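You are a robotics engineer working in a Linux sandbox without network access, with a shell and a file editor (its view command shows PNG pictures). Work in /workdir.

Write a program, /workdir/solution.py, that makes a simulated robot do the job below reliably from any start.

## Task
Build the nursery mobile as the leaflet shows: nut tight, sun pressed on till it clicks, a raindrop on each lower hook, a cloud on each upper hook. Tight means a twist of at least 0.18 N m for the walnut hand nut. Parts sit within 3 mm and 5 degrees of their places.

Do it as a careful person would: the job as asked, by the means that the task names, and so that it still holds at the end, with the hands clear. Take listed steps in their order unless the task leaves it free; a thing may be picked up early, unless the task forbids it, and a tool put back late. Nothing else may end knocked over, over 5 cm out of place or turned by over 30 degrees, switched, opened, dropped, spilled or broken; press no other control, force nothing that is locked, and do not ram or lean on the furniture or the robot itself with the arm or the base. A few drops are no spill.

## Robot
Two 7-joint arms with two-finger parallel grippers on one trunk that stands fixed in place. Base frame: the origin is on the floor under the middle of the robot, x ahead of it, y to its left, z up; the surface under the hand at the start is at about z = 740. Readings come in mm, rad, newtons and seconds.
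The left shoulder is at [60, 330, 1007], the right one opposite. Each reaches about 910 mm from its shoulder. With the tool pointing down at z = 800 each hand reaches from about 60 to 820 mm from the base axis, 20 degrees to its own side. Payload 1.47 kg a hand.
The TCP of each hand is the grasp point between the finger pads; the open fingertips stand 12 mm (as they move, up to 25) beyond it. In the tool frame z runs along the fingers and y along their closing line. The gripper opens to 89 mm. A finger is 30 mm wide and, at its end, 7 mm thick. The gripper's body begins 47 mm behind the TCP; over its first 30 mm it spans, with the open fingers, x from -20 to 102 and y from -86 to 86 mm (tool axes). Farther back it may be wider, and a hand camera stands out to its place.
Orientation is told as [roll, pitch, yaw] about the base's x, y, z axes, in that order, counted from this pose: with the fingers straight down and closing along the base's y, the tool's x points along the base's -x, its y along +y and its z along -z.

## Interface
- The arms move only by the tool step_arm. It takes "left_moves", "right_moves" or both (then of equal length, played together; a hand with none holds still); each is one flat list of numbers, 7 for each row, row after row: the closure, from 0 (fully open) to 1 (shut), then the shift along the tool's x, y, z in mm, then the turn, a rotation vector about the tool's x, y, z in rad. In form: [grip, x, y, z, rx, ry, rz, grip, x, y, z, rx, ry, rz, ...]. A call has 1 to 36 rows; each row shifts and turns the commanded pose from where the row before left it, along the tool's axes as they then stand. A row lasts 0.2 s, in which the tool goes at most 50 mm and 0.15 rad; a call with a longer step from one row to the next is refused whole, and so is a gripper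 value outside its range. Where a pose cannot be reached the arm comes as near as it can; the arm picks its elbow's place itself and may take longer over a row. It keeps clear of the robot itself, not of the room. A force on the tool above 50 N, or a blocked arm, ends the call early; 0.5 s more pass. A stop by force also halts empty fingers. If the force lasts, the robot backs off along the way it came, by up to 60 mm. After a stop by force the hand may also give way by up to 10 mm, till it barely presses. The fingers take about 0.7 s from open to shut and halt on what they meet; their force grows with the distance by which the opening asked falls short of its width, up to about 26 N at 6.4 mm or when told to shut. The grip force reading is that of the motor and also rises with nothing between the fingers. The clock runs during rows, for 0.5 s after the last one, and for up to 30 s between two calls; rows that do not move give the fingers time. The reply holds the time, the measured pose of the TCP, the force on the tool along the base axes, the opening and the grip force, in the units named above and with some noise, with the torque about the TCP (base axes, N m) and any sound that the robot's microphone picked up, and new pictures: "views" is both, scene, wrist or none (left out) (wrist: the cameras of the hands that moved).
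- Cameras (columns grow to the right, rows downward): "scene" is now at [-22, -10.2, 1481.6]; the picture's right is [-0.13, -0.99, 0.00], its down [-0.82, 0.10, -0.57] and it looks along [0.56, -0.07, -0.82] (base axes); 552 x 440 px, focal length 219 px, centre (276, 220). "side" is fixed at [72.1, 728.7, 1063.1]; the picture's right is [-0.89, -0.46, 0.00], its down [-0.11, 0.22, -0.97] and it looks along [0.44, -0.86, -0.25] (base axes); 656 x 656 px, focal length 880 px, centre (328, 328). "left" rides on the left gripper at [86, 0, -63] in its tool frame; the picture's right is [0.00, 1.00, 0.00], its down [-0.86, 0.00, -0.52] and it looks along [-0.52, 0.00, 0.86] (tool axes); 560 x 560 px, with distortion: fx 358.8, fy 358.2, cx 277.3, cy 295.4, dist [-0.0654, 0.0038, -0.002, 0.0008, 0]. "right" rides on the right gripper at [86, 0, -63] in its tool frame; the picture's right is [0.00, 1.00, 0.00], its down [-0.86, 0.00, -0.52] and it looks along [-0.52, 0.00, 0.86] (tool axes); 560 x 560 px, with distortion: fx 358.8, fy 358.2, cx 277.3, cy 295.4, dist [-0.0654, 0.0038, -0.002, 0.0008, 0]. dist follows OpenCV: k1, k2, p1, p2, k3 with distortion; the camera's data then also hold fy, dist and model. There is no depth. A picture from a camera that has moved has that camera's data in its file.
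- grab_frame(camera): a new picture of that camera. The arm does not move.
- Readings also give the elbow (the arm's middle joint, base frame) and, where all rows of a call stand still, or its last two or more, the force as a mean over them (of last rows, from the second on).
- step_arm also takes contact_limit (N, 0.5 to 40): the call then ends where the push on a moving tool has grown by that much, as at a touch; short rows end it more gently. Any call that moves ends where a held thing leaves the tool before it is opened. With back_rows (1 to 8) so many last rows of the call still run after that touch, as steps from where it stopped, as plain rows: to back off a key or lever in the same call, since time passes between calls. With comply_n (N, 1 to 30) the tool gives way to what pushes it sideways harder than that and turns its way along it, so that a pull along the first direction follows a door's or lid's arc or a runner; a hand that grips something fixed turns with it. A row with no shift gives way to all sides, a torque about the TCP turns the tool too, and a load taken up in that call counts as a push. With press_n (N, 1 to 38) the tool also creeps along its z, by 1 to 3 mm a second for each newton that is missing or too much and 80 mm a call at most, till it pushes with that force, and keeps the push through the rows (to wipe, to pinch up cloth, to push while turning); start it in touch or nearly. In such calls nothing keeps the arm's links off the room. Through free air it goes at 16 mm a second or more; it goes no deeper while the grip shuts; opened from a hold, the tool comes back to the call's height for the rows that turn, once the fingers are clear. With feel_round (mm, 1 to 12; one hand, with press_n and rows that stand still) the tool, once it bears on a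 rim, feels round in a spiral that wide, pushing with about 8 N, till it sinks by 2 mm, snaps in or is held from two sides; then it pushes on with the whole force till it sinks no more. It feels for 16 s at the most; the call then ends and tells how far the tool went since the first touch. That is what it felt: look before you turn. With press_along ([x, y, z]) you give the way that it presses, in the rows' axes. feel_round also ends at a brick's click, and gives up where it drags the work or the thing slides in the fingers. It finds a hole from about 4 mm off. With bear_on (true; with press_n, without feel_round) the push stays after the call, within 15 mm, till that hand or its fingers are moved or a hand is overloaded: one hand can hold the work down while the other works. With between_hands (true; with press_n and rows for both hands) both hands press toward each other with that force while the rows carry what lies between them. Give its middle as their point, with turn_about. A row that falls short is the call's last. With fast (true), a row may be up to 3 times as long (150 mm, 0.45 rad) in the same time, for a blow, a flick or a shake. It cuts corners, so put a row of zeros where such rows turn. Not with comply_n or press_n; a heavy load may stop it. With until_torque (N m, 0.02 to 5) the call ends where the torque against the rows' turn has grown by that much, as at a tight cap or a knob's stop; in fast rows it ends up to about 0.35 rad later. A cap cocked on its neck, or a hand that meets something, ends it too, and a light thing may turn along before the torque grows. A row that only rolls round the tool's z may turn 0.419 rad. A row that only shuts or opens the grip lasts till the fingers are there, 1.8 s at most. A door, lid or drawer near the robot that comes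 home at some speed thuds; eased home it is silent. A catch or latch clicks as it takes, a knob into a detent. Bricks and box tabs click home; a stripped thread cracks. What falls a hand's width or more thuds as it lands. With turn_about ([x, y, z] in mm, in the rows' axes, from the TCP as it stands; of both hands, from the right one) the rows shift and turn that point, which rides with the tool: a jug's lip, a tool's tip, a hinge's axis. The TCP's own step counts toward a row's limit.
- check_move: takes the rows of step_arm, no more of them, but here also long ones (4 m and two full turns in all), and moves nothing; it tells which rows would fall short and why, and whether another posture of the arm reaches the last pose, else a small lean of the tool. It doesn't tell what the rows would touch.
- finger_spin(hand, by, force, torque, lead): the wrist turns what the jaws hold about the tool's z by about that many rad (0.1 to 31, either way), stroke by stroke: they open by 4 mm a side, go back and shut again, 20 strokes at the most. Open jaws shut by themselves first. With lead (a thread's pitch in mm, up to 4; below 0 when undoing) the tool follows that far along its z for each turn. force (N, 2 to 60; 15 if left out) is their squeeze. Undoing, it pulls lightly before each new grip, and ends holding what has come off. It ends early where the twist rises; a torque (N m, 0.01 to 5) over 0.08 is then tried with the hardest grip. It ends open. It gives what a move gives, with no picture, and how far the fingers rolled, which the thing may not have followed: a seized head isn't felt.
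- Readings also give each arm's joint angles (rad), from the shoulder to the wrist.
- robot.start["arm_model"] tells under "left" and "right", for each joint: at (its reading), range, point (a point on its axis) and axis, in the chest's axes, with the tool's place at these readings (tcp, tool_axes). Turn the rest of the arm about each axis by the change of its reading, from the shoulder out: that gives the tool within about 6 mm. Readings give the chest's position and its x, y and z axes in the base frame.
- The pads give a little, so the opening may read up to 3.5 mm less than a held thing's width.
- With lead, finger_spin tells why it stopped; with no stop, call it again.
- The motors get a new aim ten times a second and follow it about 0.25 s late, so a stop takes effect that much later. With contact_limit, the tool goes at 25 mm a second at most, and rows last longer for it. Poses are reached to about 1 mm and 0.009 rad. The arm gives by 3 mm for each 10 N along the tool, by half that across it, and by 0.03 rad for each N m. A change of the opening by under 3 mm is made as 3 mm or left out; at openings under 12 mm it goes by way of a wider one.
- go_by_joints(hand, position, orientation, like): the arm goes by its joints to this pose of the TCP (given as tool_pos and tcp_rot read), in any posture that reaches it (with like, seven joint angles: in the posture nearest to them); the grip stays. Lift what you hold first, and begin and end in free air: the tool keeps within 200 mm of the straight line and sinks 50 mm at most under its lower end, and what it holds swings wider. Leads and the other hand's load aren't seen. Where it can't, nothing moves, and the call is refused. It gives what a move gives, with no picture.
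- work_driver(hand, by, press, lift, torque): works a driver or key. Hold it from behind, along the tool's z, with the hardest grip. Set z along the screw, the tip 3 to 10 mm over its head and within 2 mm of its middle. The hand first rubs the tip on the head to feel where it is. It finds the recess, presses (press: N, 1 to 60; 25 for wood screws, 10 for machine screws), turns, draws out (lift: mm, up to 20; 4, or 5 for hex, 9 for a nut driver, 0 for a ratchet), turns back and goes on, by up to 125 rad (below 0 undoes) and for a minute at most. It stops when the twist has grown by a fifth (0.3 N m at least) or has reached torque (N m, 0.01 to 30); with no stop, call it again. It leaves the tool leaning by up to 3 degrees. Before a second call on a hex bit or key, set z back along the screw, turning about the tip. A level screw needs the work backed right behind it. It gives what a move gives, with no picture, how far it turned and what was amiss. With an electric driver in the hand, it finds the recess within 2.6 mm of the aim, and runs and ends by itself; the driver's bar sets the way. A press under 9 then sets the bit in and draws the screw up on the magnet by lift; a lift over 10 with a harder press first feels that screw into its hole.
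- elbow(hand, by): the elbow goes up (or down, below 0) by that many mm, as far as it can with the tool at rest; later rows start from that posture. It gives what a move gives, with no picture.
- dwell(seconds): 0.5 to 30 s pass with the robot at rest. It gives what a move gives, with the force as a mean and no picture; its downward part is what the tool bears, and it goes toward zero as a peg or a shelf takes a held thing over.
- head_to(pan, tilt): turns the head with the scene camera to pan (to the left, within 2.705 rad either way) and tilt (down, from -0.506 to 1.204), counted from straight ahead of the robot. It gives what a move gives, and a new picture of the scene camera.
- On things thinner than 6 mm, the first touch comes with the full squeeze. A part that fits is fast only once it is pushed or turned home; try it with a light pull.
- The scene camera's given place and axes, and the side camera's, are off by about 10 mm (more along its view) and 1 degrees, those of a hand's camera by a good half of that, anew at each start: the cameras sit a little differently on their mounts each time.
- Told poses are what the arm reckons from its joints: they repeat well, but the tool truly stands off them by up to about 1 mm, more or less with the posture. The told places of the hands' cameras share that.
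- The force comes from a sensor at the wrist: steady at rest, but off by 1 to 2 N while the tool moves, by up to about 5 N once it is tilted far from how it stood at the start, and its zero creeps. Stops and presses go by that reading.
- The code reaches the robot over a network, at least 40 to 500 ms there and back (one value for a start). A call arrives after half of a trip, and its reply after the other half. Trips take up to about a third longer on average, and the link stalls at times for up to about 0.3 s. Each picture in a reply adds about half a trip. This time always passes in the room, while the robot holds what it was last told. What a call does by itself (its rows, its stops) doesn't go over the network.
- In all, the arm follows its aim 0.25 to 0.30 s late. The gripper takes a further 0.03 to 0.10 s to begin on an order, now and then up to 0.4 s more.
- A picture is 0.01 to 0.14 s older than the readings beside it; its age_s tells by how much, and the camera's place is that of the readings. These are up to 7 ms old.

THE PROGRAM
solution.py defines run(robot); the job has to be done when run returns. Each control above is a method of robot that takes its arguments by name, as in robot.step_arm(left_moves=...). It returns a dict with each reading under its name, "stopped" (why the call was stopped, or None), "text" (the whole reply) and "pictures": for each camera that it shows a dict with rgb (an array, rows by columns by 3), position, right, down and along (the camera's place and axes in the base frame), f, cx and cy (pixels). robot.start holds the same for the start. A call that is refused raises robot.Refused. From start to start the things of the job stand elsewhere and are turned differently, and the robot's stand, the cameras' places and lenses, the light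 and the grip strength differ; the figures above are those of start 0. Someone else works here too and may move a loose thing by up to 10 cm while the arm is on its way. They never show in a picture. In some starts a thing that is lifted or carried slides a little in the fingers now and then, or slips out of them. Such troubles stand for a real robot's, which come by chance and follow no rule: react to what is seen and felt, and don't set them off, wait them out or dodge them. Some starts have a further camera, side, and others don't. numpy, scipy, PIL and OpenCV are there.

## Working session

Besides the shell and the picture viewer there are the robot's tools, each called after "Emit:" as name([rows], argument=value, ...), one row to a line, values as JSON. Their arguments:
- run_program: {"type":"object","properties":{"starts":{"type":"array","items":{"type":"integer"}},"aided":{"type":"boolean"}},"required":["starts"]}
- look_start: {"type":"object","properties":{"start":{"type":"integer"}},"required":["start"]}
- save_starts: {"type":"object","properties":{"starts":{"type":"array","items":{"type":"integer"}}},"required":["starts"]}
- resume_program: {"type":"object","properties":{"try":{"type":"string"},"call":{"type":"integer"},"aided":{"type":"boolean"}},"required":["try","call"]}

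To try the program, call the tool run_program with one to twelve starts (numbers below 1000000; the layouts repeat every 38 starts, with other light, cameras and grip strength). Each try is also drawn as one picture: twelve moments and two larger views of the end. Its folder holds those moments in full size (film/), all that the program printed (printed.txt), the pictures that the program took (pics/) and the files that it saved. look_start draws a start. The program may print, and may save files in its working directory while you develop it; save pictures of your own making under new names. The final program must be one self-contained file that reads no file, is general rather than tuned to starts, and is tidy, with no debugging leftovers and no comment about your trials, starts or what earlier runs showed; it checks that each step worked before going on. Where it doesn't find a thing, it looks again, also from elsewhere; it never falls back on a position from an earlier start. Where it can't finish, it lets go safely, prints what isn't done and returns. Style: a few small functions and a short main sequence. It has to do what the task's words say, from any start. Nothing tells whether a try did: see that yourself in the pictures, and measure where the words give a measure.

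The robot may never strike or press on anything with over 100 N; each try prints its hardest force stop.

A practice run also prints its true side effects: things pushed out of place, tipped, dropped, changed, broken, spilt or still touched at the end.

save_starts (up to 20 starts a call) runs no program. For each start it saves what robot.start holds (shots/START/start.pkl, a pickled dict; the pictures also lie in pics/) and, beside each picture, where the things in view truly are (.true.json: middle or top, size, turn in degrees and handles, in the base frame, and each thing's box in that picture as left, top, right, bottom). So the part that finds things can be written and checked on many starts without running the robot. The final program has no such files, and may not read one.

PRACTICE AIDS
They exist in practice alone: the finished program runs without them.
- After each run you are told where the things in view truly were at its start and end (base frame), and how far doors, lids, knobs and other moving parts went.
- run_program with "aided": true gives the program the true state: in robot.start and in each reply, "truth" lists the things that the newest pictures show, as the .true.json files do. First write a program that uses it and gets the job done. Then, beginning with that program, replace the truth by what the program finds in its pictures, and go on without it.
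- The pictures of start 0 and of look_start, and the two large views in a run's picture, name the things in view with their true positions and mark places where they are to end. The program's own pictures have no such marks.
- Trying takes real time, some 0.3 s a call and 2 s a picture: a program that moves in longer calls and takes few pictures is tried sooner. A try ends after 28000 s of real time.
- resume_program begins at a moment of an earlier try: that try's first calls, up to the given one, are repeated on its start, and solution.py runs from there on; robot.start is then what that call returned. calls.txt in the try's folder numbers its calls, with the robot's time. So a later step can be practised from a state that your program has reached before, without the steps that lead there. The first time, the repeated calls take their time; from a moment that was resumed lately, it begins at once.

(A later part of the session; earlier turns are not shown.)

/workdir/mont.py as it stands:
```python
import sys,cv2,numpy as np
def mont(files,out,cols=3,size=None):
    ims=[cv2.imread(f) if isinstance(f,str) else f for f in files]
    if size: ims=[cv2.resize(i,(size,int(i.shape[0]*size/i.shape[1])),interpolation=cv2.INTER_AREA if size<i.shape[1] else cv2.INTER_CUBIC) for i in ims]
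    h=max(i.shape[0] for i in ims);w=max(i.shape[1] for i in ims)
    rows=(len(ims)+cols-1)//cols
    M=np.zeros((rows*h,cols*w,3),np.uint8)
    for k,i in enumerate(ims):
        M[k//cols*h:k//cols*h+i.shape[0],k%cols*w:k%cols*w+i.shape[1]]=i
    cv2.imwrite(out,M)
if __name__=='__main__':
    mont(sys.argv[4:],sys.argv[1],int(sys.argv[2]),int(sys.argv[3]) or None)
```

```bash
cd /workdir && cat src/60_look.py src/70_handle.py
```

```text
# ---------------------------------------------------------------- looking round

def calibrate(arm):
    """Finds how the hand's camera really sits, from the outlines of its own fingers. Gives a view of the board."""
    side, sights = np.sign(arm.rest[1, 3]), []
    arm.swing(arm.chain.solve(pose(440, 20 + 60 * side, 1070, -side * np.pi / 2, .45) @ DOWN)[0])
    for opening in (22., 45., 67., 89.):
        arm.spread(opening)
        view = View(arm.look().picture, np.eye(4), NOMINAL_MOUNT, arm.gap)
        view.free[5:-5, 5:-5] = 1
        sights.append((view, fingers(arm.gap)))
    guesses = [pose(x, y, z) for x in range(-15, 16, 3) for y in range(-12, 13, 3) for z in range(-18, 19, 3)]
    rough = explore(sights, guesses, np.zeros(3), [1.5, 1.5, 1.5, .008, .008, .008], (3, 2, 1.2, .8))
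    fine = refine(sights, rough, np.eye(4), [8, 8, 8, .03, .03, .03], (6, 4, 3, 2, 1.5, 1.5))
    note('calibrate', arm.side, match(sights, fine), difference(fine, np.eye(4)))  #DBG
    if match(sights, fine)[0] < .5:
        raise Trouble(f'the {arm.side} camera does not show the fingers clearly')
    arm.mount = inverse(fine) @ NOMINAL_MOUNT
    view = View(view.picture, arm.tool, arm.mount, arm.gap)
    arm.swing(arm.chain.solve(arm.rest)[0])
    return view


def find_base(cell):
    """Brings both arms to rest, with their cameras calibrated, and finds the mobile's base."""
    for arm in cell.arms:
        arm.line(pose(z=max(0, 1100 - arm.tool[2, 3])) @ arm.tool, stride=40.)
    for arm in cell.arms:
        arm.swing(arm.chain.solve(arm.rest)[0])
    views = [calibrate(arm) for arm in cell.arms]
    found = [locate(views, BASE, point, pose(*point))
             for point in patches(views, BASE, grid(np.eye(4), (300, 720), (-200, 260)))[:8]]
    where, quality = max(found, key=lambda result: result[1], default=(None, 0))
    note('base', where is not None and where[:3, 3], [result[1] for result in found])  #DBG
    if quality < FOUND:
        raise Trouble('the base is not to be seen')
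    cell.frame = cell.base.pose = pose(*where[:2, 3], BOARD, (heading(where) + np.pi / 4) % (np.pi / 2) - np.pi / 4)


def vacant(cell, point):
    """Whether a part could be at this place: it is neither another known thing nor part of the surroundings."""
    x, y, _ = carried(inverse(cell.frame), point[None])[0]
    taken = [size(spot(part)[:2] - point[:2]) < part.kind.spot[1] + 13
             for part in (*cell.loose(), cell.base, cell.holder) if part.pose is not None]
    return not (any(taken) or x < -220 or (x > 165 and abs(y) < 225) or (x > 75 and y < -315))


def identify(cell, views):
    """Gives a pose to each thing that has none, as far as the views show it. The plainest kinds come first."""
    area = grid(cell.frame, (-250, 250), (-450, 350))
    for kind in (TEAL_RING, RED_RING, SUN, DROP, HOLDER, SMALL_CROSS, SLEEVE, CLOUD, NUT, LARGE_CROSS):
        lost = [part for part in (cell.holder, *cell.parts) if part.kind is kind and part.pose is None]
        points = [point for point in patches(views, kind, area) if vacant(cell, point)] if lost else []
        doubtful = []
        for point in points[:12 + 5 * len(lost)]:
            if lost and vacant(cell, point):
                where, quality = locate(views, kind, point, cell.frame)
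                note('identify', kind.name, quality, true_error(Part(kind), where) if quality else '')  #DBG
                if quality > SURE and vacant(cell, spot(Part(kind, where))):
                    lost.pop().pose = where
                elif quality > FOUND:
                    doubtful.append((where, quality))
        for where, _ in sorted(doubtful, key=lambda result: -result[1]):
            if lost and vacant(cell, spot(Part(kind, where))):
                lost.pop().pose = where
    post = cell.first(POST)
    if post.pose is None and cell.holder.pose is not None:
        post.pose = cell.holder.pose @ pose(z=2)


def survey(cell):
    """Looks over the work place, and again from other places, till it is known where all the parts are."""
    left, right = cell.arms
    targets = [(right, 50, -120), (right, 50, -320), (right, -120, -320), (right, -120, -120),
               (left, -120, 60), (left, -100, 230), (left, 80, 230), (left, 50, 40)]
    for shift, distance in ((0, 330), (-45, 290), (45, 290)):
        views = []
        for arm, x, y in targets:
            with suppress(Trouble):
                arm.spread(89.) if arm.opening < 89 else None
                views.append(cell.look_at(arm, (cell.frame @ pose(x + shift, y + shift))[:3, 3], distance))
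        record('survey', views=views, frame=cell.frame)  #DBG
        for part in cell.loose():
            sights = best_sights(views, part.kind, spot(part))
            if sights and refit(part, [view for view, _ in sights])[1] < FOUND:
                note('gone', part.kind.name, part.pose[:3, 3])  #DBG
                part.pose = None
        identify(cell, views)
        compare(cell)  #DBG
        if all(part.pose is not None for part in cell.parts):
            return


def check_hold(arm, view):
    """Sees that the load is still in the hand, and how it sits there."""
    grip, kind = arm.grip, arm.load.kind
    squash = np.diag([1, min(1., arm.gap / grip.width) if grip.tight else 1., 1, 1])
    shape = Shape(moved(inverse(arm.hold) @ squash @ arm.hold, kind.shape.probes))
    sights = [(View(view.picture, np.eye(4), arm.mount, view.gap), shape)]
    height = (inverse(arm.hold) @ pose(z=17))[2, 3]
    turn = .05 * bool(kind.symmetry)
    firm = refine(sights, arm.hold, pose(z=17), [1.5, .3, .6, .003, .01, turn + 1e-4])
    slid, quality = fit(sights, arm.hold, height, [2, 0, 3, 0, .08, turn], [3, .3, 3, .003, .15, turn])
    slipped = quality > match(sights, firm)[0] + .12
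    record('hold', view=sights[0][0], kind=kind.name, shape=shape, prior=arm.hold, firm=firm, slid=slid)  #DBG
    note('hold', kind.name, arm.gap, match(sights, arm.hold), 'firm', match(sights, firm), difference(firm, arm.hold), 'slid', quality, difference(slid, arm.hold))  #DBG
    if max(quality, match(sights, firm)[0]) < .25 or arm.gap < grip.width - 6:
        raise Trouble(f'the {kind.name} is not in the hand')
    arm.hold = slid if slipped else firm


def track(cell, part, views, shape, height, rise):
    """Sees where a part of the mobile is, by a shape in its frame; the rest of the mobile is shifted with it."""
    sights = [(view, shape) for view in views]
    turn = .02 * (part.kind is not POST)
    where, quality = fit(sights, part.pose, height, [2, 2, 0, 0, 0, turn], [4, 4, rise, 0, 0, turn * 3])
    record('track', views=views, kind=part.kind.name, shape=shape, prior=part.pose, fit=where)  #DBG
    note('track', part.kind.name, quality, where[:3, 3], difference(where, part.pose))  #DBG
    if quality < .3:
        raise Trouble(f'the {part.kind.name} is not where it was')
    where[2, 3] = part.pose[2, 3]
    shift = pose(*(where - part.pose)[:3, 3])
    for other in cell.mobile():
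        other.pose = shift @ other.pose
    part.pose = where


def confirm(arm, part):
    """Sees that a part that was just let go is where it was meant to be."""
    sights = [(arm.look(), part.kind.shape)]
    turn = .05 * bool(part.kind.symmetry)
    where, quality = fit(sights, part.pose, part.kind.spot[3], [1.5, 1.5, 0, 0, 0, turn], [3, 3, .5, .02, .02, turn * 2])
    record('confirm', view=sights[0][0], kind=part.kind.name, prior=part.pose, fit=where)  #DBG
    note('confirm', part.kind.name, quality, difference(where, part.pose))  #DBG
    if quality < .25 or gap_between(where, part.pose) > 7:
        part.pose = None
        raise Trouble(f'the {part.kind.name} did not stay in its place')


# ---------------------------------------------------------------- handling parts

def pick(cell, plan):
    """Takes a part from where it lies, or from the other hand, and lifts it."""
    arm, part, grip, giver = plan.arm, plan.part, plan.grip, cell.other(plan.arm)
    note('pick', part.kind.name, arm.side, part.pose[:3, 3], 'worth', plan.worth, 'grip', list(part.kind.grips).index(grip) if grip in part.kind.grips else 'body')  #DBG
    if plan.worth < 0:
        raise Trouble(f'there is no room to take the {part.kind.name}')
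    if giver.load is not part:
        cell.take_over(arm)
    arm.spread(grip.wide)
    part.pose = plan.start
    views = cell.look_twice(arm, part.pose @ grip.tool @ pose(z=-80), spot(part), part.kind in STACK)
    where, quality = refit(part, views)
    record('pick', views=views, kind=part.kind.name, prior=part.pose, fit=where)  #DBG
    note('  seen', quality, where[:3, 3], difference(where, part.pose), true_error(part, where))  #DBG
    if quality < .33:
        raise Trouble(f'the {part.kind.name} is not where it was')
    part.pose, tool = where, where @ grip.tool
    arm.glide(tool @ pose(z=-35), tool @ pose(z=-6), limit=3.)
    arm.settle(tool)
    offset = difference(inverse(arm.tool) @ tool, np.eye(4)) * [1, 0, 1, 0, 1, 0]
    arm.spread(grip.tight)
    note('  shut', arm.gap, arm.force, offset)  #DBG
    if abs(arm.gap - grip.width + 2) > 4.5:
        arm.spread(grip.wide)
        raise Trouble(f'the fingers missed the {part.kind.name}')
    arm.load, arm.grip, arm.origin = part, grip, part.pose
    arm.hold = nudged(np.eye(4), offset)[0] @ inverse(grip.tool)
    if giver.load is part:
        giver.release()
        cell.park(giver)
    arm.trail = [pose(z=80) @ arm.tool]
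    arm.withdraw()


def let_go(arm, where):
    part, part.pose = arm.load, where
    arm.release()
    return part


def feel_in(arm, seat, limit, stride):
    """Lowers the tool to its seat. Where the load is held up, it taps round that place till the load goes on."""
    pattern = [pose(radius * np.cos(turn), radius * np.sin(turn), 0, twist * np.cos(3 * turn))
               for radius, count, twist in ((0, 1, 0), (1.1, 6, .02), (2.1, 12, .04), (3.2, 18, .02)) for turn in angles(count)]
    aim, level = seat, np.inf
    while True:
        arm.reach(pose(z=-1.5) @ aim, limit, stride)
        short = arm.tool[2, 3] - seat[2, 3]
        note('  tap', (aim - seat)[:2, 3], 'short', short, arm.force)  #DBG
        if short < 4:
            return
        if short < level - 3:
            level, aims = short, [pose(*aim[:3, 3]) @ offset @ pose(*-aim[:3, 3]) @ aim for offset in pattern]
        if not aims:
            raise Trouble(f'the {arm.load.kind.name} does not go in')
        aim = aims.pop(0)
        arm.line(pose(z=2.5) @ arm.tool, pose(z=short + 3) @ aim)


def put_down(cell, arm, goal):
    """Sets the load on the board, or the post back into its holder."""
    seat = goal @ inverse(arm.hold)
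    cell.travel(arm, pose(z=80) @ seat)
    arm.glide(pose(z=30) @ seat)
    if arm.load.kind is POST:
        feel_in(arm, seat, 4., 2.)
    else:
        arm.reach(pose(z=-.7) @ seat, 2.5, 2.5)
    return let_go(arm, goal)


def free_places(cell, part):
    """Upright poses for a part on the board, clear of the mobile and of the other things, the freest first."""
    def extent(thing):
        return (size(thing.kind.shape.balls[:, :2]) + thing.kind.shape.balls[:, 3]).max()

    points = grid(cell.frame, (-180, 125), (-270, 271))[::15, ::15].reshape(-1, 3)
    others = [other for other in (*cell.loose(), cell.holder) if other is not part]
    free = np.min([size(points - spot(other) * [1, 1, 0]) - extent(other) for other in others]
                  + [size(points[:, :2] - cell.base.pose[:2, 3]) - 125], 0) - extent(part)
    worth = np.minimum(free, 40) - .03 * size(points - spot(part) * [1, 1, 0])
    yaws = angles(4 * part.kind.symmetry)[:4] if part.kind.symmetry else [0.]
    return [pose(x, y, BOARD, yaw) for x, y, _ in points[free > 15][np.argsort(-worth[free > 15])] for yaw in yaws]


def move_aside(cell, part, prospect):
    """Moves a part to a free place, if there is one that gives it a better prospect. Tells whether it did."""
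    best, start, least = None, part.pose, prospect() + 2
    for goal in free_places(cell, part)[:60]:
        part.pose = goal
        onward, part.pose = prospect(), start
        if onward > least:
            plan = cell.plan(part, from_above(goal), cell.obstacles(part), part.kind.grips + part.kind.spare_grips)
            if min(onward, plan.worth) > least:
                best, least = plan, min(onward, plan.worth)
                if least > PLENTY - 5:
                    break
    note('aside', part.kind.name, start[:3, 3], least, best and best.way[-1][:3, 3])  #DBG
    if best is None or least < 0:
        return False
    pick(cell, best)
    check_hold(best.arm, best.arm.look())
    confirm(best.arm, put_down(cell, best.arm, best.way[-1]))
    return True


def lies(part):
    return part.kind.body is not None and tilt(part.pose) > .7


def plan_to_right(cell, part):
    """The best plan to take a lying part by its body and hold it upright for the other hand."""
    height, width = part.kind.body
    upward = np.arctan2(part.pose[2, 1], part.pose[2, 0])
    grips = [grip(height, width + 13, width - 3.5, width, side * tilt(part.pose), (0, 14.5), upward + (side < 0) * np.pi)
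             for side in (-1, 1)]
    stands = np.array([[pose(x, 0, 1010, yaw)] for x in (300, 360) for yaw in angles(12)])
    return cell.plan(part, stands, cell.obstacles(part), grips)


def fetch(cell, kind, ways, ignored=()):
    """Takes a part of this kind in a grip that suits one of the ways, on which the ignored things don't count."""
    def planned(part):
        return plan_to_right(cell, part) if lies(part) else cell.plan(part, ways, cell.obstacles(part, *ignored))

    if not cell.loose(kind):
        raise Trouble(f'no {kind.name} is to be seen')
    plan = max(map(planned, cell.loose(kind)), key=lambda plan: plan.worth + 4 * lies(plan.part))
    part = plan.part
    for thing in sorted(cell.loose(), key=lambda thing: size(spot(thing) - spot(part)))[:3]:
        if plan.worth < ENOUGH and not lies(thing) and move_aside(cell, thing, lambda: planned(part).worth):
            plan = planned(part)
    pick(cell, plan)
    if lies(part):
        cell.travel(plan.arm, plan.way[-1] @ inverse(plan.arm.hold))
        check_hold(plan.arm, plan.arm.look())
        part.pose = plan.arm.tool @ plan.arm.hold
        plan = planned(part)
        pick(cell, plan)
    return plan


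def recover(cell):
    """Frees both hands, putting back what they hold."""
    for arm in cell.arms:
        arm.withdraw()
    for arm in cell.arms:
        if arm.load is not None:
            cell.take_over(arm)
            goals = np.array([arm.origin, *free_places(cell, arm.load)[:80]])
            room = cell.rooms(arm, from_above(goals), [replace(arm.grip, tool=inverse(arm.hold))], cell.obstacles())[0]
            put_down(cell, arm, goals[np.argmax((room > 0) & (goals[:, 2, 3] < 800))])
```

```bash
cd /workdir && cat src/80_steps.py dev.py build.py
```

```text
# ---------------------------------------------------------------- the steps of the job

def hook_way(cross, kind, number):
    """An ornament's poses on its way over a hook's ball and into the dip."""
    _, hollow, bearing = HOOKS[kind]
    return np.array([cross @ pose(yaw=bearing + number * np.pi / 2) @ pose(hollow + out, 0, up - kind.eye, np.pi / 2)
                     for out, up in ((39, 32), (37, 15), (15, 15), (11, 9), (0, -1))])


def make_room(cell):
    """Moves away the parts that could not be reached any more once the crosses are on the post."""
    foot = cell.base.pose @ pose(z=4)
    coming = [Part(kind, foot @ pose(z=height)) for kind, (_, height) in STACK.items()]
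    coming += [Part(kind, hook_way(foot @ pose(z=STACK[cross][1]), kind, number)[-1])
               for kind, (cross, _, _) in HOOKS.items() for number in range(4)]

    def prospect(part):
        turn = min(cell.parts.index(part), len(STACK))
        balls = cell.obstacles(part, *cell.parts[:turn], extra=coming[:turn] if part.kind in STACK else coming)
        starts = from_above(part.pose @ alike(part.kind))
        return max(cell.rooms(arm, starts, part.kind.grips, balls).max() for arm in cell.arms)

    for part in cell.loose(SLEEVE, RED_RING, NUT, SUN, DROP, CLOUD):
        if gap_between(part.pose, foot) < 180 and prospect(part) < ENOUGH + 2:
            move_aside(cell, part, lambda: prospect(part))


def landmark(cell):
    """The part that the next one of the stack goes on, the shape to know it by, and that shape's height."""
    post = cell.first(POST)
    if not post.mounted:
        return cell.base, BASE.shape, 24
    if not cell.first(SLEEVE).mounted:
        return post, Shape(STUD, block(10, 115, 178, BEECH, 5)), 200
    return post, Shape(STUD), 200


def stack(cell, kind):
    """Puts a part on the post, or the post into the base."""
    below, shape, height = landmark(cell)
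    release, end = (level + 4 * (kind is POST) for level in STACK[kind])
    entry = 20 if kind is POST else 207 - release
    plan = fetch(cell, kind, from_above(below.pose @ pose(z=release), entry + 55), cell.mobile())
    arm, goal = plan.arm, inverse(below.pose) @ plan.way[-1]
    views = cell.look_twice(arm, plan.way[0] @ inverse(arm.hold), below.pose[:3, 3])
    check_hold(arm, views[-1])
    track(cell, below, views, shape, height, 3 if len(views) > 1 else .3)
    seat = below.pose @ goal @ inverse(arm.hold)
    arm.glide(pose(z=entry + 6) @ seat)
    arm.settle(pose(z=entry + 6) @ seat)
    feel_in(arm, seat, *((1.5, 1.) if kind is SUN else (3.5, 2.5)))
    if kind is POST:
        arm.wait(4, press_n=10)
    part = let_go(arm, below.pose @ goal @ pose(z=end - release if kind is LARGE_CROSS else 0))
    confirm(arm, part)
    part.mounted = True


def steady(cell, arm):
    """Presses the base down with shut fingers, between two arms of the large cross, and keeps it so."""
    press = grip(33, 0, 0, 0, -.66, (0, 24), np.pi)
    ways = np.array([[cell.base.pose @ pose(yaw=np.pi / 4 + turn + aside) @ pose(47)]
                     for aside in (0, .15, -.15) for turn in angles(4)])
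    tool = ways[np.argmax(cell.rooms(arm, ways, [press], cell.obstacles(cell.base, cell.first(TEAL_RING))))][0] @ press.tool
    cell.take_over(arm)
    arm.spread(0.)
    cell.travel(arm, tool @ pose(z=-80))
    arm.glide(tool @ pose(z=-12))
    if arm.reach(tool @ pose(z=6), 3., 2.):
        raise Trouble('the base is not under the fingers')
    along = unit(.45 * UP - .55 * arm.tool[2, :3])
    arm.wait(6, press_n=25, bear_on=True, press_along=along.tolist())
    note('steady', arm.side, arm.tool[:3, 3], arm.force)  #DBG


def tighten(cell):
    """Runs the nut down and tightens it, while the other hand keeps the base from turning along."""
    nut = cell.first(NUT)
    left, right = cell.arms
    tools = from_above(nut.pose @ alike(NUT))
    rooms = [cell.rooms(arm, tools, NUT.grips, cell.obstacles(*cell.mobile()))[0] for arm in cell.arms]
    arm = right if rooms[1].max() > ENOUGH else left
    steady(cell, cell.other(arm))
    arm.spread(NUT.grips[0].wide)
    nut.pose = tools[np.argmax(rooms[arm is right]), -1]
    views = cell.look_twice(arm, nut.pose @ NUT.grips[0].tool @ pose(z=-70), nut.pose[:3, 3])
    track(cell, nut, views, NUT.shape, 9, 3)
    tool = nut.pose @ NUT.grips[0].tool
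    arm.glide(tool)
    arm.settle(tool)
    for _ in range(5):
        reply = arm.call('finger_spin', hand=arm.side, by=31, force=15, torque=.25, lead=1.25)
        nut.pose = pose(z=arm.tool[2, 3] - tool[2, 3]) @ tool @ inverse(NUT.grips[0].tool)
        note('spin', arm.tool[:3, 3], reply['text'][:200].split('\n')[0], [line for line in reply['text'].split('\n') if 'roll' in line or 'stopped' in line])  #DBG
        if 'rose to the torque' in reply['text']:
            break
    else:
        raise Trouble('the nut does not get tight')
    arm.grip = NUT.grips[0]
    arm.release()
    cell.park(arm)
    cell.other(arm).withdraw()
    if nut.pose[2, 3] > cell.first(POST).pose[2, 3] + STACK[NUT][1] + 2.5:
        raise Trouble('the nut is stuck before its seat')


def press_sun(cell):
    """Presses the sun down with shut fingers till it clicks."""
    sun = cell.first(SUN)
    arm = min(cell.arms, key=lambda arm: gap_between(arm.tool, sun.pose))
    top = pose(*sun.pose[:2, 3], sun.pose[2, 3] + 55, heading(arm.tool @ DOWN)) @ DOWN
    cell.travel(arm, pose(z=25) @ top)
    arm.spread(0.)
    arm.trail = [pose(z=60) @ top]
    arm.reach(pose(z=-8) @ top, 2., 2.)
    note('sun top', arm.tool[:3, 3], top[2, 3])  #DBG
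    clicked = any(arm.wait(5, press_n=force).get('heard') for force in (18, 24, 32))
    note('pressed', clicked, arm.tool[:3, 3], arm.force)  #DBG
    arm.withdraw()
    if not clicked:
        raise Trouble('the sun did not click')


def hang(cell, kind, number):
    """Threads an ornament's eye over a hook."""
    cross = cell.first(HOOKS[kind][0])
    plan = fetch(cell, kind, hook_way(cross.pose, kind, number)[None])
    arm, way = plan.arm, inverse(cross.pose) @ plan.way
    cell.travel(arm, plan.way[0] @ inverse(arm.hold))
    view = arm.look()
    check_hold(arm, view)
    track(cell, cross, [view], Shape(hooks(*HOOKS[kind][1:])), 11, .3)
    tools = cross.pose @ way @ inverse(arm.hold)
    arm.glide(*tools[:2], limit=3.)
    arm.glide(*tools[2:], limit=2.5, stride=4.)
    part = let_go(arm, pose(z=-2) @ cross.pose @ way[-1])
    confirm(arm, part)
    part.mounted = True


def hooks_from_left(cell, kind):
    cross = cell.first(HOOKS[kind][0])
    return sorted(range(4), key=lambda number: -hook_way(cross.pose, kind, number)[-1][1, 3])


def attempt(cell, step, *arguments):
    """Does a step. After trouble it frees the hands, looks round and begins the step anew."""
    if begin(cell, step, arguments):  #DBG
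        return  #DBG
    for tries_left in reversed(range(4)):
        try:
            return step(cell, *arguments)
        except Trouble as trouble:
            print(f'{step.__name__}: {trouble}')
            recover(cell)
            if not tries_left:
                raise
            if cell.frame is not None:
                survey(cell)


def run(robot):
    robot = watched(robot)  #DBG
    cell = Cell(robot)
    try:
        attempt(cell, find_base)
        attempt(cell, survey)
        for kind in STACK:
            if kind in (POST, LARGE_CROSS):
                attempt(cell, make_room)
            attempt(cell, stack, kind)
            if kind is NUT:
                attempt(cell, tighten)
        attempt(cell, press_sun)
        for kind in HOOKS:
            for number in hooks_from_left(cell, kind):
                attempt(cell, hang, kind, number)
    except Trouble as trouble:
        missing = [part.kind.name for part in cell.parts if not part.mounted]
        print(f'Not finished, because {trouble}. Not in place: {", ".join(missing) or "nothing"}.')
    for arm in cell.arms:
        with suppress(Trouble):
            cell.park(arm)
    finish(cell)  #DBG
import pickle,time,os,traceback
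np.set_printoptions(precision=2,suppress=True,linewidth=250)
RESUME=None      # (run folder, step index)
STOP_AFTER=999
D=dict(calls=0,step=0,rec=0,truth=[],time=0.,robot=None,skip=0)
NAMES={'blue felt raindrop':DROP,'white felt cloud':CLOUD,'teal felt ring':TEAL_RING,'red spacer ring':RED_RING,'yellow felt sun':SUN,'mobile post':POST,'large hook cross':LARGE_CROSS,'small hook cross':SMALL_CROSS,'white spacer sleeve':SLEEVE,'walnut hand nut':NUT}
HALF={DROP:32,CLOUD:27.5,TEAL_RING:5,RED_RING:5,SUN:15,POST:103.5,LARGE_CROSS:9,SMALL_CROSS:9,SLEEVE:22,NUT:7}
def fmt(x):
    if isinstance(x,(float,np.floating)): return '%.2f'%x
    if isinstance(x,np.ndarray) and x.shape==(6,): return str(np.r_[x[:3],np.degrees(x[3:])].round(1)).replace('  ',' ')
    if isinstance(x,np.ndarray) and x.shape==(1,): return '%.2f'%x[0]
    if isinstance(x,np.ndarray): return str(x.round(1)).replace('  ',' ')
    if isinstance(x,list): return '['+' '.join(fmt(y) for y in x)+']'
    return str(x)
def note(*a):
    with open('notes.txt','a') as f: f.write('%d %.0fs '%(D['calls'],D['time'])+' '.join(fmt(x) for x in a)+'\n')
def pack(x):
    if isinstance(x,View):
        pic={k:v for k,v in x.picture.items() if k!='rgb'}; pic['png']=cv2.imencode('.png',x.picture['rgb'])[1]
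        return dict(view=1,pic=pic,tool=x.tool,mount=inverse(x.tool)@x.camera,gap=x.gap)
    if isinstance(x,Shape): return x.probes
    if isinstance(x,list): return [pack(y) for y in x]
    return x
def record(tag,**k):
    D['rec']+=1
    pickle.dump(dict({a:pack(b) for a,b in k.items()},truth=D['truth'],calls=D['calls']),open('rec_%03d_%s.pkl'%(D['calls'],tag),'wb'))
def true_error(part,where):
    T=[t for t in D['truth'] if NAMES.get(t['name']) is part.kind]
    if not T: return ''
    c=carried(where,HALF[part.kind]*UP[None])[0]; t=min(T,key=lambda t:size(c-t['centre'])); per=360/max(part.kind.symmetry,1)
    return 'TRUE e%s yaw %.0f tilt %.0f/%s'%(fmt(c-t['centre']),(np.degrees(heading(where))-t['yaw']+per/2)%per-per/2 if part.kind.symmetry else 0,np.degrees(tilt(where)),t['tilt'])
def compare(cell):
    for p in cell.parts:
        if not p.mounted: note('  ',p.kind.name,'LOST' if p.pose is None else (fmt(p.pose[:3,3]),true_error(p,p.pose)))
class Watched:
    def __init__(s,robot):
        s.robot,s.Refused=robot,robot.Refused; s.start=dict(robot.start); s.see(s.start)
        if RESUME:
            old=pickle.load(open('/workdir/runs/%s/state_%02d.pkl'%RESUME,'rb')); s.start={**old['start'],**s.start}; D['old']=old; D['calls']=old['calls']
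        D['start']={k:s.start[k] for k in('arm_model','chest position')}
    def see(s,r):
        D['time']=r.get('time',0); new=r.get('truth') or []
        D['truth']=new+[t for t in D['truth'] if not any(n['name']==t['name'] and (size(np.subtract(n['centre'],t['centre']))<12 or NAMES.get(n['name']) not in(DROP,CLOUD)) for n in new)]
    def __getattr__(s,name):
        def call(**k):
            D['calls']+=1
            r=getattr(s.robot,name)(**k); s.see(r)
            if r.get('stopped') and 'as much as was asked' not in r['stopped']: note('STOP',name,r['stopped'][:110])
            if r.get('heard'): note('HEARD',r['heard'])
            return r
        return call
def watched(robot): return Watched(robot)
def things(cell): return [cell.base,cell.holder,*cell.parts]
def begin(cell,step,arguments):
    D['step']+=1
    if RESUME and D['step']==1:
        old=D['old']; cell.frame=old['frame']
        for p,(w,m) in zip(things(cell),old['parts']): p.pose,p.mounted=w,m
        for a,(m,o) in zip(cell.arms,old['arms']): a.mount,a.opening=m,o
    if RESUME and D['step']<RESUME[1]: return True
    if D['step']>STOP_AFTER: return True
    pickle.dump(dict(calls=D['calls'],start=D['start'],frame=cell.frame,parts=[(p.pose,p.mounted) for p in things(cell)],arms=[(a.mount,a.opening) for a in cell.arms]),open('state_%02d.pkl'%D['step'],'wb'))
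    note('=== STEP',D['step'],step.__name__,*[getattr(a,'name',a) for a in arguments])
def finish(cell): note('=== END')
import glob,sys,re
def source(debug=True,files=None):
    out=''
    for f in sorted(glob.glob('/workdir/src/*.py')):
        if files and not any(f.split('/')[-1].startswith(x) for x in files): continue
        for l in open(f):
            if l.rstrip().endswith('#DBG') and not debug: continue
            out+=l
    return out
if __name__=='__main__':
    mode=sys.argv[1]
    if mode=='final': s=source(False)
    else:
        s=source(True)+'\n\n'+open('/workdir/dev.py').read()
        if mode!='dev': s+='\n\n'+open(mode).read()
    open('/workdir/solution.py','w').write(s)
```

```bash
cd /workdir && ls runs | tail -8; for d in runs/022*; do echo == $d; ls $d | tr '\n' ' '; done; cat off.py | head -60
```

```text
021_start20
021_start24
021_start31
021_start34
021_start4
022_start0
022_start12
022_start4
== runs/022_start0
calls.txt film film.png notes.txt pics printed.txt rec_047_survey.pkl rec_053_pick.pkl rec_061_hold.pkl rec_067_confirm.pkl rec_071_pick.pkl rec_080_hold.pkl rec_103_survey.pkl rec_107_pick.pkl rec_116_hold.pkl rec_138_survey.pkl rec_142_pick.pkl rec_150_hold.pkl rec_158_confirm.pkl rec_165_pick.pkl rec_176_hold.pkl rec_176_track.pkl rec_285_survey.pkl rec_291_pick.pkl rec_303_hold.pkl rec_303_track.pkl rec_330_confirm.pkl rec_335_pick.pkl rec_343_hold.pkl rec_352_confirm.pkl rec_355_pick.pkl rec_366_hold.pkl rec_366_track.pkl rec_392_confirm.pkl rec_412_survey.pkl rec_430_survey.pkl rec_448_survey.pkl rec_466_survey.pkl rec_484_survey.pkl rec_502_survey.pkl rec_520_survey.pkl rec_538_survey.pkl rec_556_survey.pkl solution.py state_01.pkl state_02.pkl state_03.pkl state_04.pkl state_05.pkl == runs/022_start12
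calls.txt film film.png notes.txt pics printed.txt rec_047_survey.pkl rec_052_pick.pkl rec_080_survey.pkl rec_085_pick.pkl rec_093_hold.pkl rec_101_confirm.pkl rec_105_pick.pkl rec_113_hold.pkl rec_119_confirm.pkl rec_126_pick.pkl rec_138_hold.pkl rec_138_track.pkl rec_147_confirm.pkl rec_155_pick.pkl rec_168_hold.pkl rec_168_track.pkl rec_204_confirm.pkl rec_225_survey.pkl rec_245_survey.pkl rec_263_survey.pkl rec_281_survey.pkl rec_301_survey.pkl rec_319_survey.pkl rec_337_survey.pkl rec_357_survey.pkl rec_375_survey.pkl solution.py state_01.pkl state_02.pkl state_03.pkl state_04.pkl state_05.pkl == runs/022_start4
calls.txt film film.png notes.txt pics printed.txt rec_047_survey.pkl rec_053_pick.pkl rec_065_hold.pkl rec_065_track.pkl rec_080_confirm.pkl rec_088_pick.pkl rec_101_hold.pkl rec_101_track.pkl rec_111_confirm.pkl rec_117_pick.pkl rec_130_hold.pkl rec_130_track.pkl rec_138_confirm.pkl rec_157_survey.pkl rec_175_survey.pkl rec_193_survey.pkl solution.py state_01.pkl state_02.pkl state_03.pkl state_04.pkl state_05.pkl state_06.pkl state_07.pkl state_08.pkl import build,pickle,glob,time,sys
from mont import mont
exec(build.source()+open('/workdir/dev.py').read())
QUIET=[]
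def note(*a):
    if a[0] not in QUIET: print(' '.join(fmt(x) for x in a))
def unpack(v):
    pic=dict(v['pic'],rgb=cv2.imdecode(v['pic']['png'],1)); return View(pic,v['tool'],v['mount'],v['gap'])
M=pickle.load(open('/workdir/mounts.pkl','rb'))
S0=pickle.load(open('/workdir/shots/0/start.pkl','rb'))
class Rb: start=S0
np.set_printoptions(precision=2,suppress=True,linewidth=170)
def draw(v,sights_poses,box=None,f=3,pad=18,out=None):
    P=[]
    for sh,T in sights_poses:
        s,o,seen=v.outline(sh,T[None]); P.append(np.c_[s[0],unit(o[0])][seen[0]])
    P=np.vstack(P)
    if box is None:
        if not len(P): return np.zeros((out or 100,out or 100,3),np.uint8)
        c=(P[:,:2].min(0)+P[:,:2].max(0))/2; h=min(279,np.ptp(P[:,:2],axis=0).max()/2+pad); c=np.clip(c,h,559-h); box=np.r_[c-h,c+h].astype(int)
    if out: f=out/(box[2]-box[0])
    im=cv2.resize(np.ascontiguousarray(v.picture['rgb'][box[1]:box[3],box[0]:box[2],::-1]),None,fx=f,fy=f,interpolation=cv2.INTER_CUBIC)
    for x,y,nx,ny in P:
        a=(np.array([x,y])-box[:2]+.5)*f-.5; t=np.array([-ny,nx])*3
        cv2.line(im,tuple(((a-t)*16).astype(int).tolist()),tuple(((a+t)*16).astype(int).tolist()),(255,0,255),1,cv2.LINE_AA,4)
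    return cv2.resize(im,(out,out)) if out else im
def label(im,t): cv2.putText(im,t,(3,12),0,.42,(0,0,255),1); return im
LOGS=sorted(glob.glob('/workdir/runs/02[01]*/log.pkl'))
```

```bash
cd /workdir && grep -v identify runs/022_start4/notes.txt | cut -c1-220 | head -120; cat runs/022_start4/printed.txt
```

```text
0 0s === STEP 1 find_base
16 23s calibrate left 0.92 [ 8.1  2.8 -10.9 -0.4  0.8  0.1]
28 41s calibrate right 0.94 [-2.7 4.3 8.8 0.2 -0.4 0.1]
30 46s base [460.1 -7.9 747.2] [0.68 0.10 0.11 0.04 0.30 0.35 0.11 0.18]
30 46s === STEP 2 survey
47 73s    post ('[574.5 99.5 749. ]', 'TRUE e[-3.5 0.5 0.5] yaw -0 tilt 0/0')
47 73s    teal ring ('[562.6 239.1 747.2]', 'TRUE e[-3.4 -0.9 0.2] yaw 0 tilt 0/0')
47 73s    large cross ('[381.6 183.7 747.6]', 'TRUE e[-3.4 -0.3 0.6] yaw -0 tilt 0/0')
47 73s    sleeve ('[637.9 230.7 747. ]', 'TRUE e[-4.1 -0.3 -0. ] yaw 0 tilt 0/0')
47 73s    small cross ('[ 529. -209.8 746.3]', 'TRUE e[-1.  0.2 -0.7] yaw -0 tilt 0/0')
47 73s    red ring ('[284.7 -43. 747. ]', 'TRUE e[-3.3 1. -0. ] yaw 0 tilt 0/0')
47 73s    nut ('[ 462.5 -312.5 744.7]', 'TRUE e[-0.8 -0.2 -0.9] yaw 0 tilt 23/21')
47 73s    sun ('[ 585.1 -120.1 747.1]', 'TRUE e[-1.9 0.9 0.1] yaw 0 tilt 0/0')
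47 73s    raindrop ('[ 443. -134.8 746.6]', 'TRUE e[-1.  0.2 -0.4] yaw -0 tilt 0/0')
47 73s    cloud ('[ 303.9 -343.6 739.9]', 'TRUE e[-0.1 0.4 0.4] yaw -0 tilt 0/0')
47 73s    raindrop ('[ 359.2 -343.6 739.7]', 'TRUE e[-0.8 0.4 -0.3] yaw -1 tilt 0/0')
47 73s    cloud ('[ 699.3 -261.  759.9]', 'TRUE e[350.6 -52.2 -16.6] yaw -8 tilt 95/0')
47 73s    raindrop ('[ 391.5 -116.1 746.9]', 'TRUE e[-2.5 1.9 -0.1] yaw 0 tilt 0/0')
47 73s    cloud ('[ 375.4 -210.9 746.7]', 'TRUE e[-0.6 0.1 0.2] yaw 0 tilt 0/0')
47 73s    raindrop ('[ 276.1 -163.8 746.7]', 'TRUE e[-0.9 0.2 -0.3] yaw 2 tilt 0/0')
47 73s    cloud ('[ 284.5 -249.8 746.7]', 'TRUE e[-0.5 0.2 0.2] yaw 0 tilt 0/0')
47 73s === STEP 3 make_room
47 73s === STEP 4 stack post
47 73s pick post left [574.5 99.5 749. ] worth 14.75 grip 0
53 110s   seen 0.62 [577.  98.8 749. ] [ 2.4 -0.7 -0. -0.  0. -2.1] TRUE e[-1. -0.2 0.5] yaw -2 tilt 0/0
59 119s   shut 9.90 [-0.6 0.  0.9] [ 0.3 -0.  0.3 -0. -0.  0. ]
65 130s hold post 9.90 0.52 firm 0.59 [-1.9 -0.  0.1 -0. -0.3 0.8] slid 0.66 [-12.5 -0.5  5.9  0.1 -4.2  1.7]
65 130s track base 0.76 [458.3 -9. 750.4] [-1.8 -1.1 3.4 0. -0. -1.4]
70 137s   tap [0. 0.] short 19.47 [-0.1 0.3 0.3]
72 139s   tap [0. 0.] short 20.07 [-0.3 0.  0.7]
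74 141s   tap [1.1 0. ] short 21.17 [-0.1 -0.6 0.5]
76 146s   tap [0.6 1. ] short 1.37 [-0.3 -0.1 1.1]
80 153s confirm post 0.55 [-0.8 1.1 -0.1 -0.  0.5 -2.5]
80 153s === STEP 5 stack teal ring
80 153s pick teal ring left [562.6 239.1 747.2] worth 5.90 grip 0
88 166s   seen 0.78 [566.1 240.3 747.3] [ 3.5 1.3 0.1 -0.  0.  0. ] TRUE e[0.1 0.3 0.3] yaw 0 tilt 0/0
94 175s   shut 55.10 [ 0.3 -0.7 -0.3] [ 0.3 0. -0.2 0.  0.1 -0. ]
101 189s hold teal ring 55.10 0.29 firm 0.75 [ 1.6 -0.  0.6 -0.  0.2 0. ] slid 0.78 [ 0. -0.  2.6 -0.1 -0.2 -0. ]
101 189s track post 0.54 [459.5 -8.3 751.4] [ 1.2 0.7 0.4 -0. -0. -0. ]
107 210s STOP step_arm stopped in row 36 (left hand): the held thing left the tool; the commanded pose is now the measured one
108 212s   tap [0. 0.] short 2.76 [ 1.3 -0.2 -0.8]
111 218s confirm teal ring 0.71 [-2.4 -1. -0.1 0.2 -1.  0. ]
111 218s === STEP 6 make_room
111 218s === STEP 7 stack large cross
111 218s pick large cross left [381.6 183.7 747.6] worth 15.00 grip 0
117 227s   seen 0.84 [384. 183.7 747.9] [ 2.4 -0.1 0.3 0.  0. -0. ] TRUE e[-1. -0.3 0.9] yaw -0 tilt 0/0
123 236s   shut 33.80 [-0.2 -0.5 0.5] [ 0.4 -0.  0.3 -0. -0.  0. ]
130 248s hold large cross 33.80 0.75 firm 0.84 [-0.3 0.  0.9 -0. -0.8 0. ] slid 0.87 [-0.9 0.  1.4 -0. -1.  0.1]
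130 248s track post 0.50 [459.1 -8.7 751.8] [-0.4 -0.3 0.8 0. -0. -0. ]
135 261s   tap [0. 0.] short -3.66 [-0.1 -0.2 0.1]
138 266s confirm large cross 0.74 [-1.2 1.7 -0.4 0.3 0.4 -3.3]
138 266s === STEP 8 stack sleeve
138 266s aside sleeve [637.9 230.7 747. ] -8.72 None
138 266s aside sun [ 585.1 -120.1 747.1] -8.72 None
138 266s aside raindrop [ 443. -134.8 746.6] -8.72 None
138 266s pick sleeve left [637.9 230.7 747. ] worth -10.72 grip 0
157 327s    sleeve ('[637.9 230.7 747. ]', 'TRUE e[-4.1 -0.3 -0. ] yaw 0 tilt 0/0')
157 327s    small cross ('[ 529. -209.8 746.3]', 'TRUE e[-1.  0.2 -0.7] yaw -0 tilt 0/0')
157 327s    red ring ('[284.7 -43. 747. ]', 'TRUE e[-3.3 1. -0. ] yaw 0 tilt 0/0')
157 327s    nut ('[ 462.5 -312.5 744.7]', 'TRUE e[-0.8 -0.2 -0.9] yaw 0 tilt 23/21')
157 327s    sun ('[ 585.1 -120.1 747.1]', 'TRUE e[-1.9 0.9 0.1] yaw 0 tilt 0/0')
157 327s    raindrop ('[ 443. -134.8 746.6]', 'TRUE e[-1.  0.2 -0.4] yaw -0 tilt 0/0')
157 327s    cloud ('[ 303.9 -343.6 739.9]', 'TRUE e[-0.1 0.4 0.4] yaw -0 tilt 0/0')
157 327s    raindrop ('[ 359.2 -343.6 739.7]', 'TRUE e[-0.8 0.4 -0.3] yaw -1 tilt 0/0')
157 327s    cloud ('[ 699.3 -261.  759.9]', 'TRUE e[350.6 -52.2 -16.6] yaw -8 tilt 95/0')
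157 327s    raindrop ('[ 391.5 -116.1 746.9]', 'TRUE e[-2.5 1.9 -0.1] yaw 0 tilt 0/0')
157 327s    cloud ('[ 375.4 -210.9 746.7]', 'TRUE e[-0.6 0.1 0.2] yaw 0 tilt 0/0')
157 327s    raindrop ('[ 276.1 -163.8 746.7]', 'TRUE e[-0.9 0.2 -0.3] yaw 2 tilt 0/0')
157 327s    cloud ('[ 284.5 -249.8 746.7]', 'TRUE e[-0.5 0.2 0.2] yaw 0 tilt 0/0')
157 327s aside sleeve [637.9 230.7 747. ] -8.72 None
157 327s aside sun [ 585.1 -120.1 747.1] -8.72 None
157 327s aside raindrop [ 443. -134.8 746.6] -8.72 None
157 327s pick sleeve left [637.9 230.7 747. ] worth -10.72 grip 0
175 384s    sleeve ('[637.9 230.7 747. ]', 'TRUE e[-4.1 -0.3 -0. ] yaw 0 tilt 0/0')
175 384s    small cross ('[ 529. -209.8 746.3]', 'TRUE e[-1.  0.2 -0.7] yaw -0 tilt 0/0')
175 384s    red ring ('[284.7 -43. 747. ]', 'TRUE e[-3.3 1. -0. ] yaw 0 tilt 0/0')
175 384s    nut ('[ 462.5 -312.5 744.7]', 'TRUE e[-0.8 -0.2 -0.9] yaw 0 tilt 23/21')
175 384s    sun ('[ 585.1 -120.1 747.1]', 'TRUE e[-1.9 0.9 0.1] yaw 0 tilt 0/0')
175 384s    raindrop ('[ 443. -134.8 746.6]', 'TRUE e[-1.  0.2 -0.4] yaw -0 tilt 0/0')
175 384s    cloud ('[ 303.9 -343.6 739.9]', 'TRUE e[-0.1 0.4 0.4] yaw -0 tilt 0/0')
175 384s    raindrop ('[ 359.2 -343.6 739.7]', 'TRUE e[-0.8 0.4 -0.3] yaw -1 tilt 0/0')
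175 384s    cloud ('[ 699.3 -261.  759.9]', 'TRUE e[350.6 -52.2 -16.6] yaw -8 tilt 95/0')
175 384s    raindrop ('[ 391.5 -116.1 746.9]', 'TRUE e[-2.5 1.9 -0.1] yaw 0 tilt 0/0')
175 384s    cloud ('[ 375.4 -210.9 746.7]', 'TRUE e[-0.6 0.1 0.2] yaw 0 tilt 0/0')
175 384s    raindrop ('[ 276.1 -163.8 746.7]', 'TRUE e[-0.9 0.2 -0.3] yaw 2 tilt 0/0')
175 384s    cloud ('[ 284.5 -249.8 746.7]', 'TRUE e[-0.5 0.2 0.2] yaw 0 tilt 0/0')
175 384s aside sleeve [637.9 230.7 747. ] -8.72 None
175 384s aside sun [ 585.1 -120.1 747.1] -8.72 None
175 384s aside raindrop [ 443. -134.8 746.6] -8.72 None
175 384s pick sleeve left [637.9 230.7 747. ] worth -10.72 grip 0
193 439s    sleeve ('[637.9 230.7 747. ]', 'TRUE e[-4.1 -0.3 -0. ] yaw 0 tilt 0/0')
193 439s    small cross ('[ 529. -209.8 746.3]', 'TRUE e[-1.  0.2 -0.7] yaw -0 tilt 0/0')
193 439s    red ring ('[284.7 -43. 747. ]', 'TRUE e[-3.3 1. -0. ] yaw 0 tilt 0/0')
193 439s    nut ('[ 462.5 -312.5 744.7]', 'TRUE e[-0.8 -0.2 -0.9] yaw 0 tilt 23/21')
193 439s    sun ('[ 585.1 -120.1 747.1]', 'TRUE e[-1.9 0.9 0.1] yaw 0 tilt 0/0')
193 439s    raindrop ('[ 443. -134.8 746.6]', 'TRUE e[-1.  0.2 -0.4] yaw -0 tilt 0/0')
193 439s    cloud ('[ 303.9 -343.6 739.9]', 'TRUE e[-0.1 0.4 0.4] yaw -0 tilt 0/0')
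193 439s    raindrop ('[ 359.2 -343.6 739.7]', 'TRUE e[-0.8 0.4 -0.3] yaw -1 tilt 0/0')
193 439s    cloud ('[ 699.3 -261.  759.9]', 'TRUE e[350.6 -52.2 -16.6] yaw -8 tilt 95/0')
193 439s    raindrop ('[ 391.5 -116.1 746.9]', 'TRUE e[-2.5 1.9 -0.1] yaw 0 tilt 0/0')
193 439s    cloud ('[ 375.4 -210.9 746.7]', 'TRUE e[-0.6 0.1 0.2] yaw 0 tilt 0/0')
193 439s    raindrop ('[ 276.1 -163.8 746.7]', 'TRUE e[-0.9 0.2 -0.3] yaw 2 tilt 0/0')
193 439s    cloud ('[ 284.5 -249.8 746.7]', 'TRUE e[-0.5 0.2 0.2] yaw 0 tilt 0/0')
193 439s aside sleeve [637.9 230.7 747. ] -8.72 None
193 439s aside sun [ 585.1 -120.1 747.1] -8.72 None
193 439s aside raindrop [ 443. -134.8 746.6] -8.72 None
193 439s pick sleeve left [637.9 230.7 747. ] worth -10.72 grip 0
194 465s === END
stack: there is no room to take the sleeve
stack: there is no room to take the sleeve
stack: there is no room to take the sleeve
stack: there is no room to take the sleeve
Not finished, because there is no room to take the sleeve. Not in place: sleeve, small cross, red ring, nut, sun, raindrop, cloud, raindrop, cloud, raindrop, cloud, raindrop, cloud.
```

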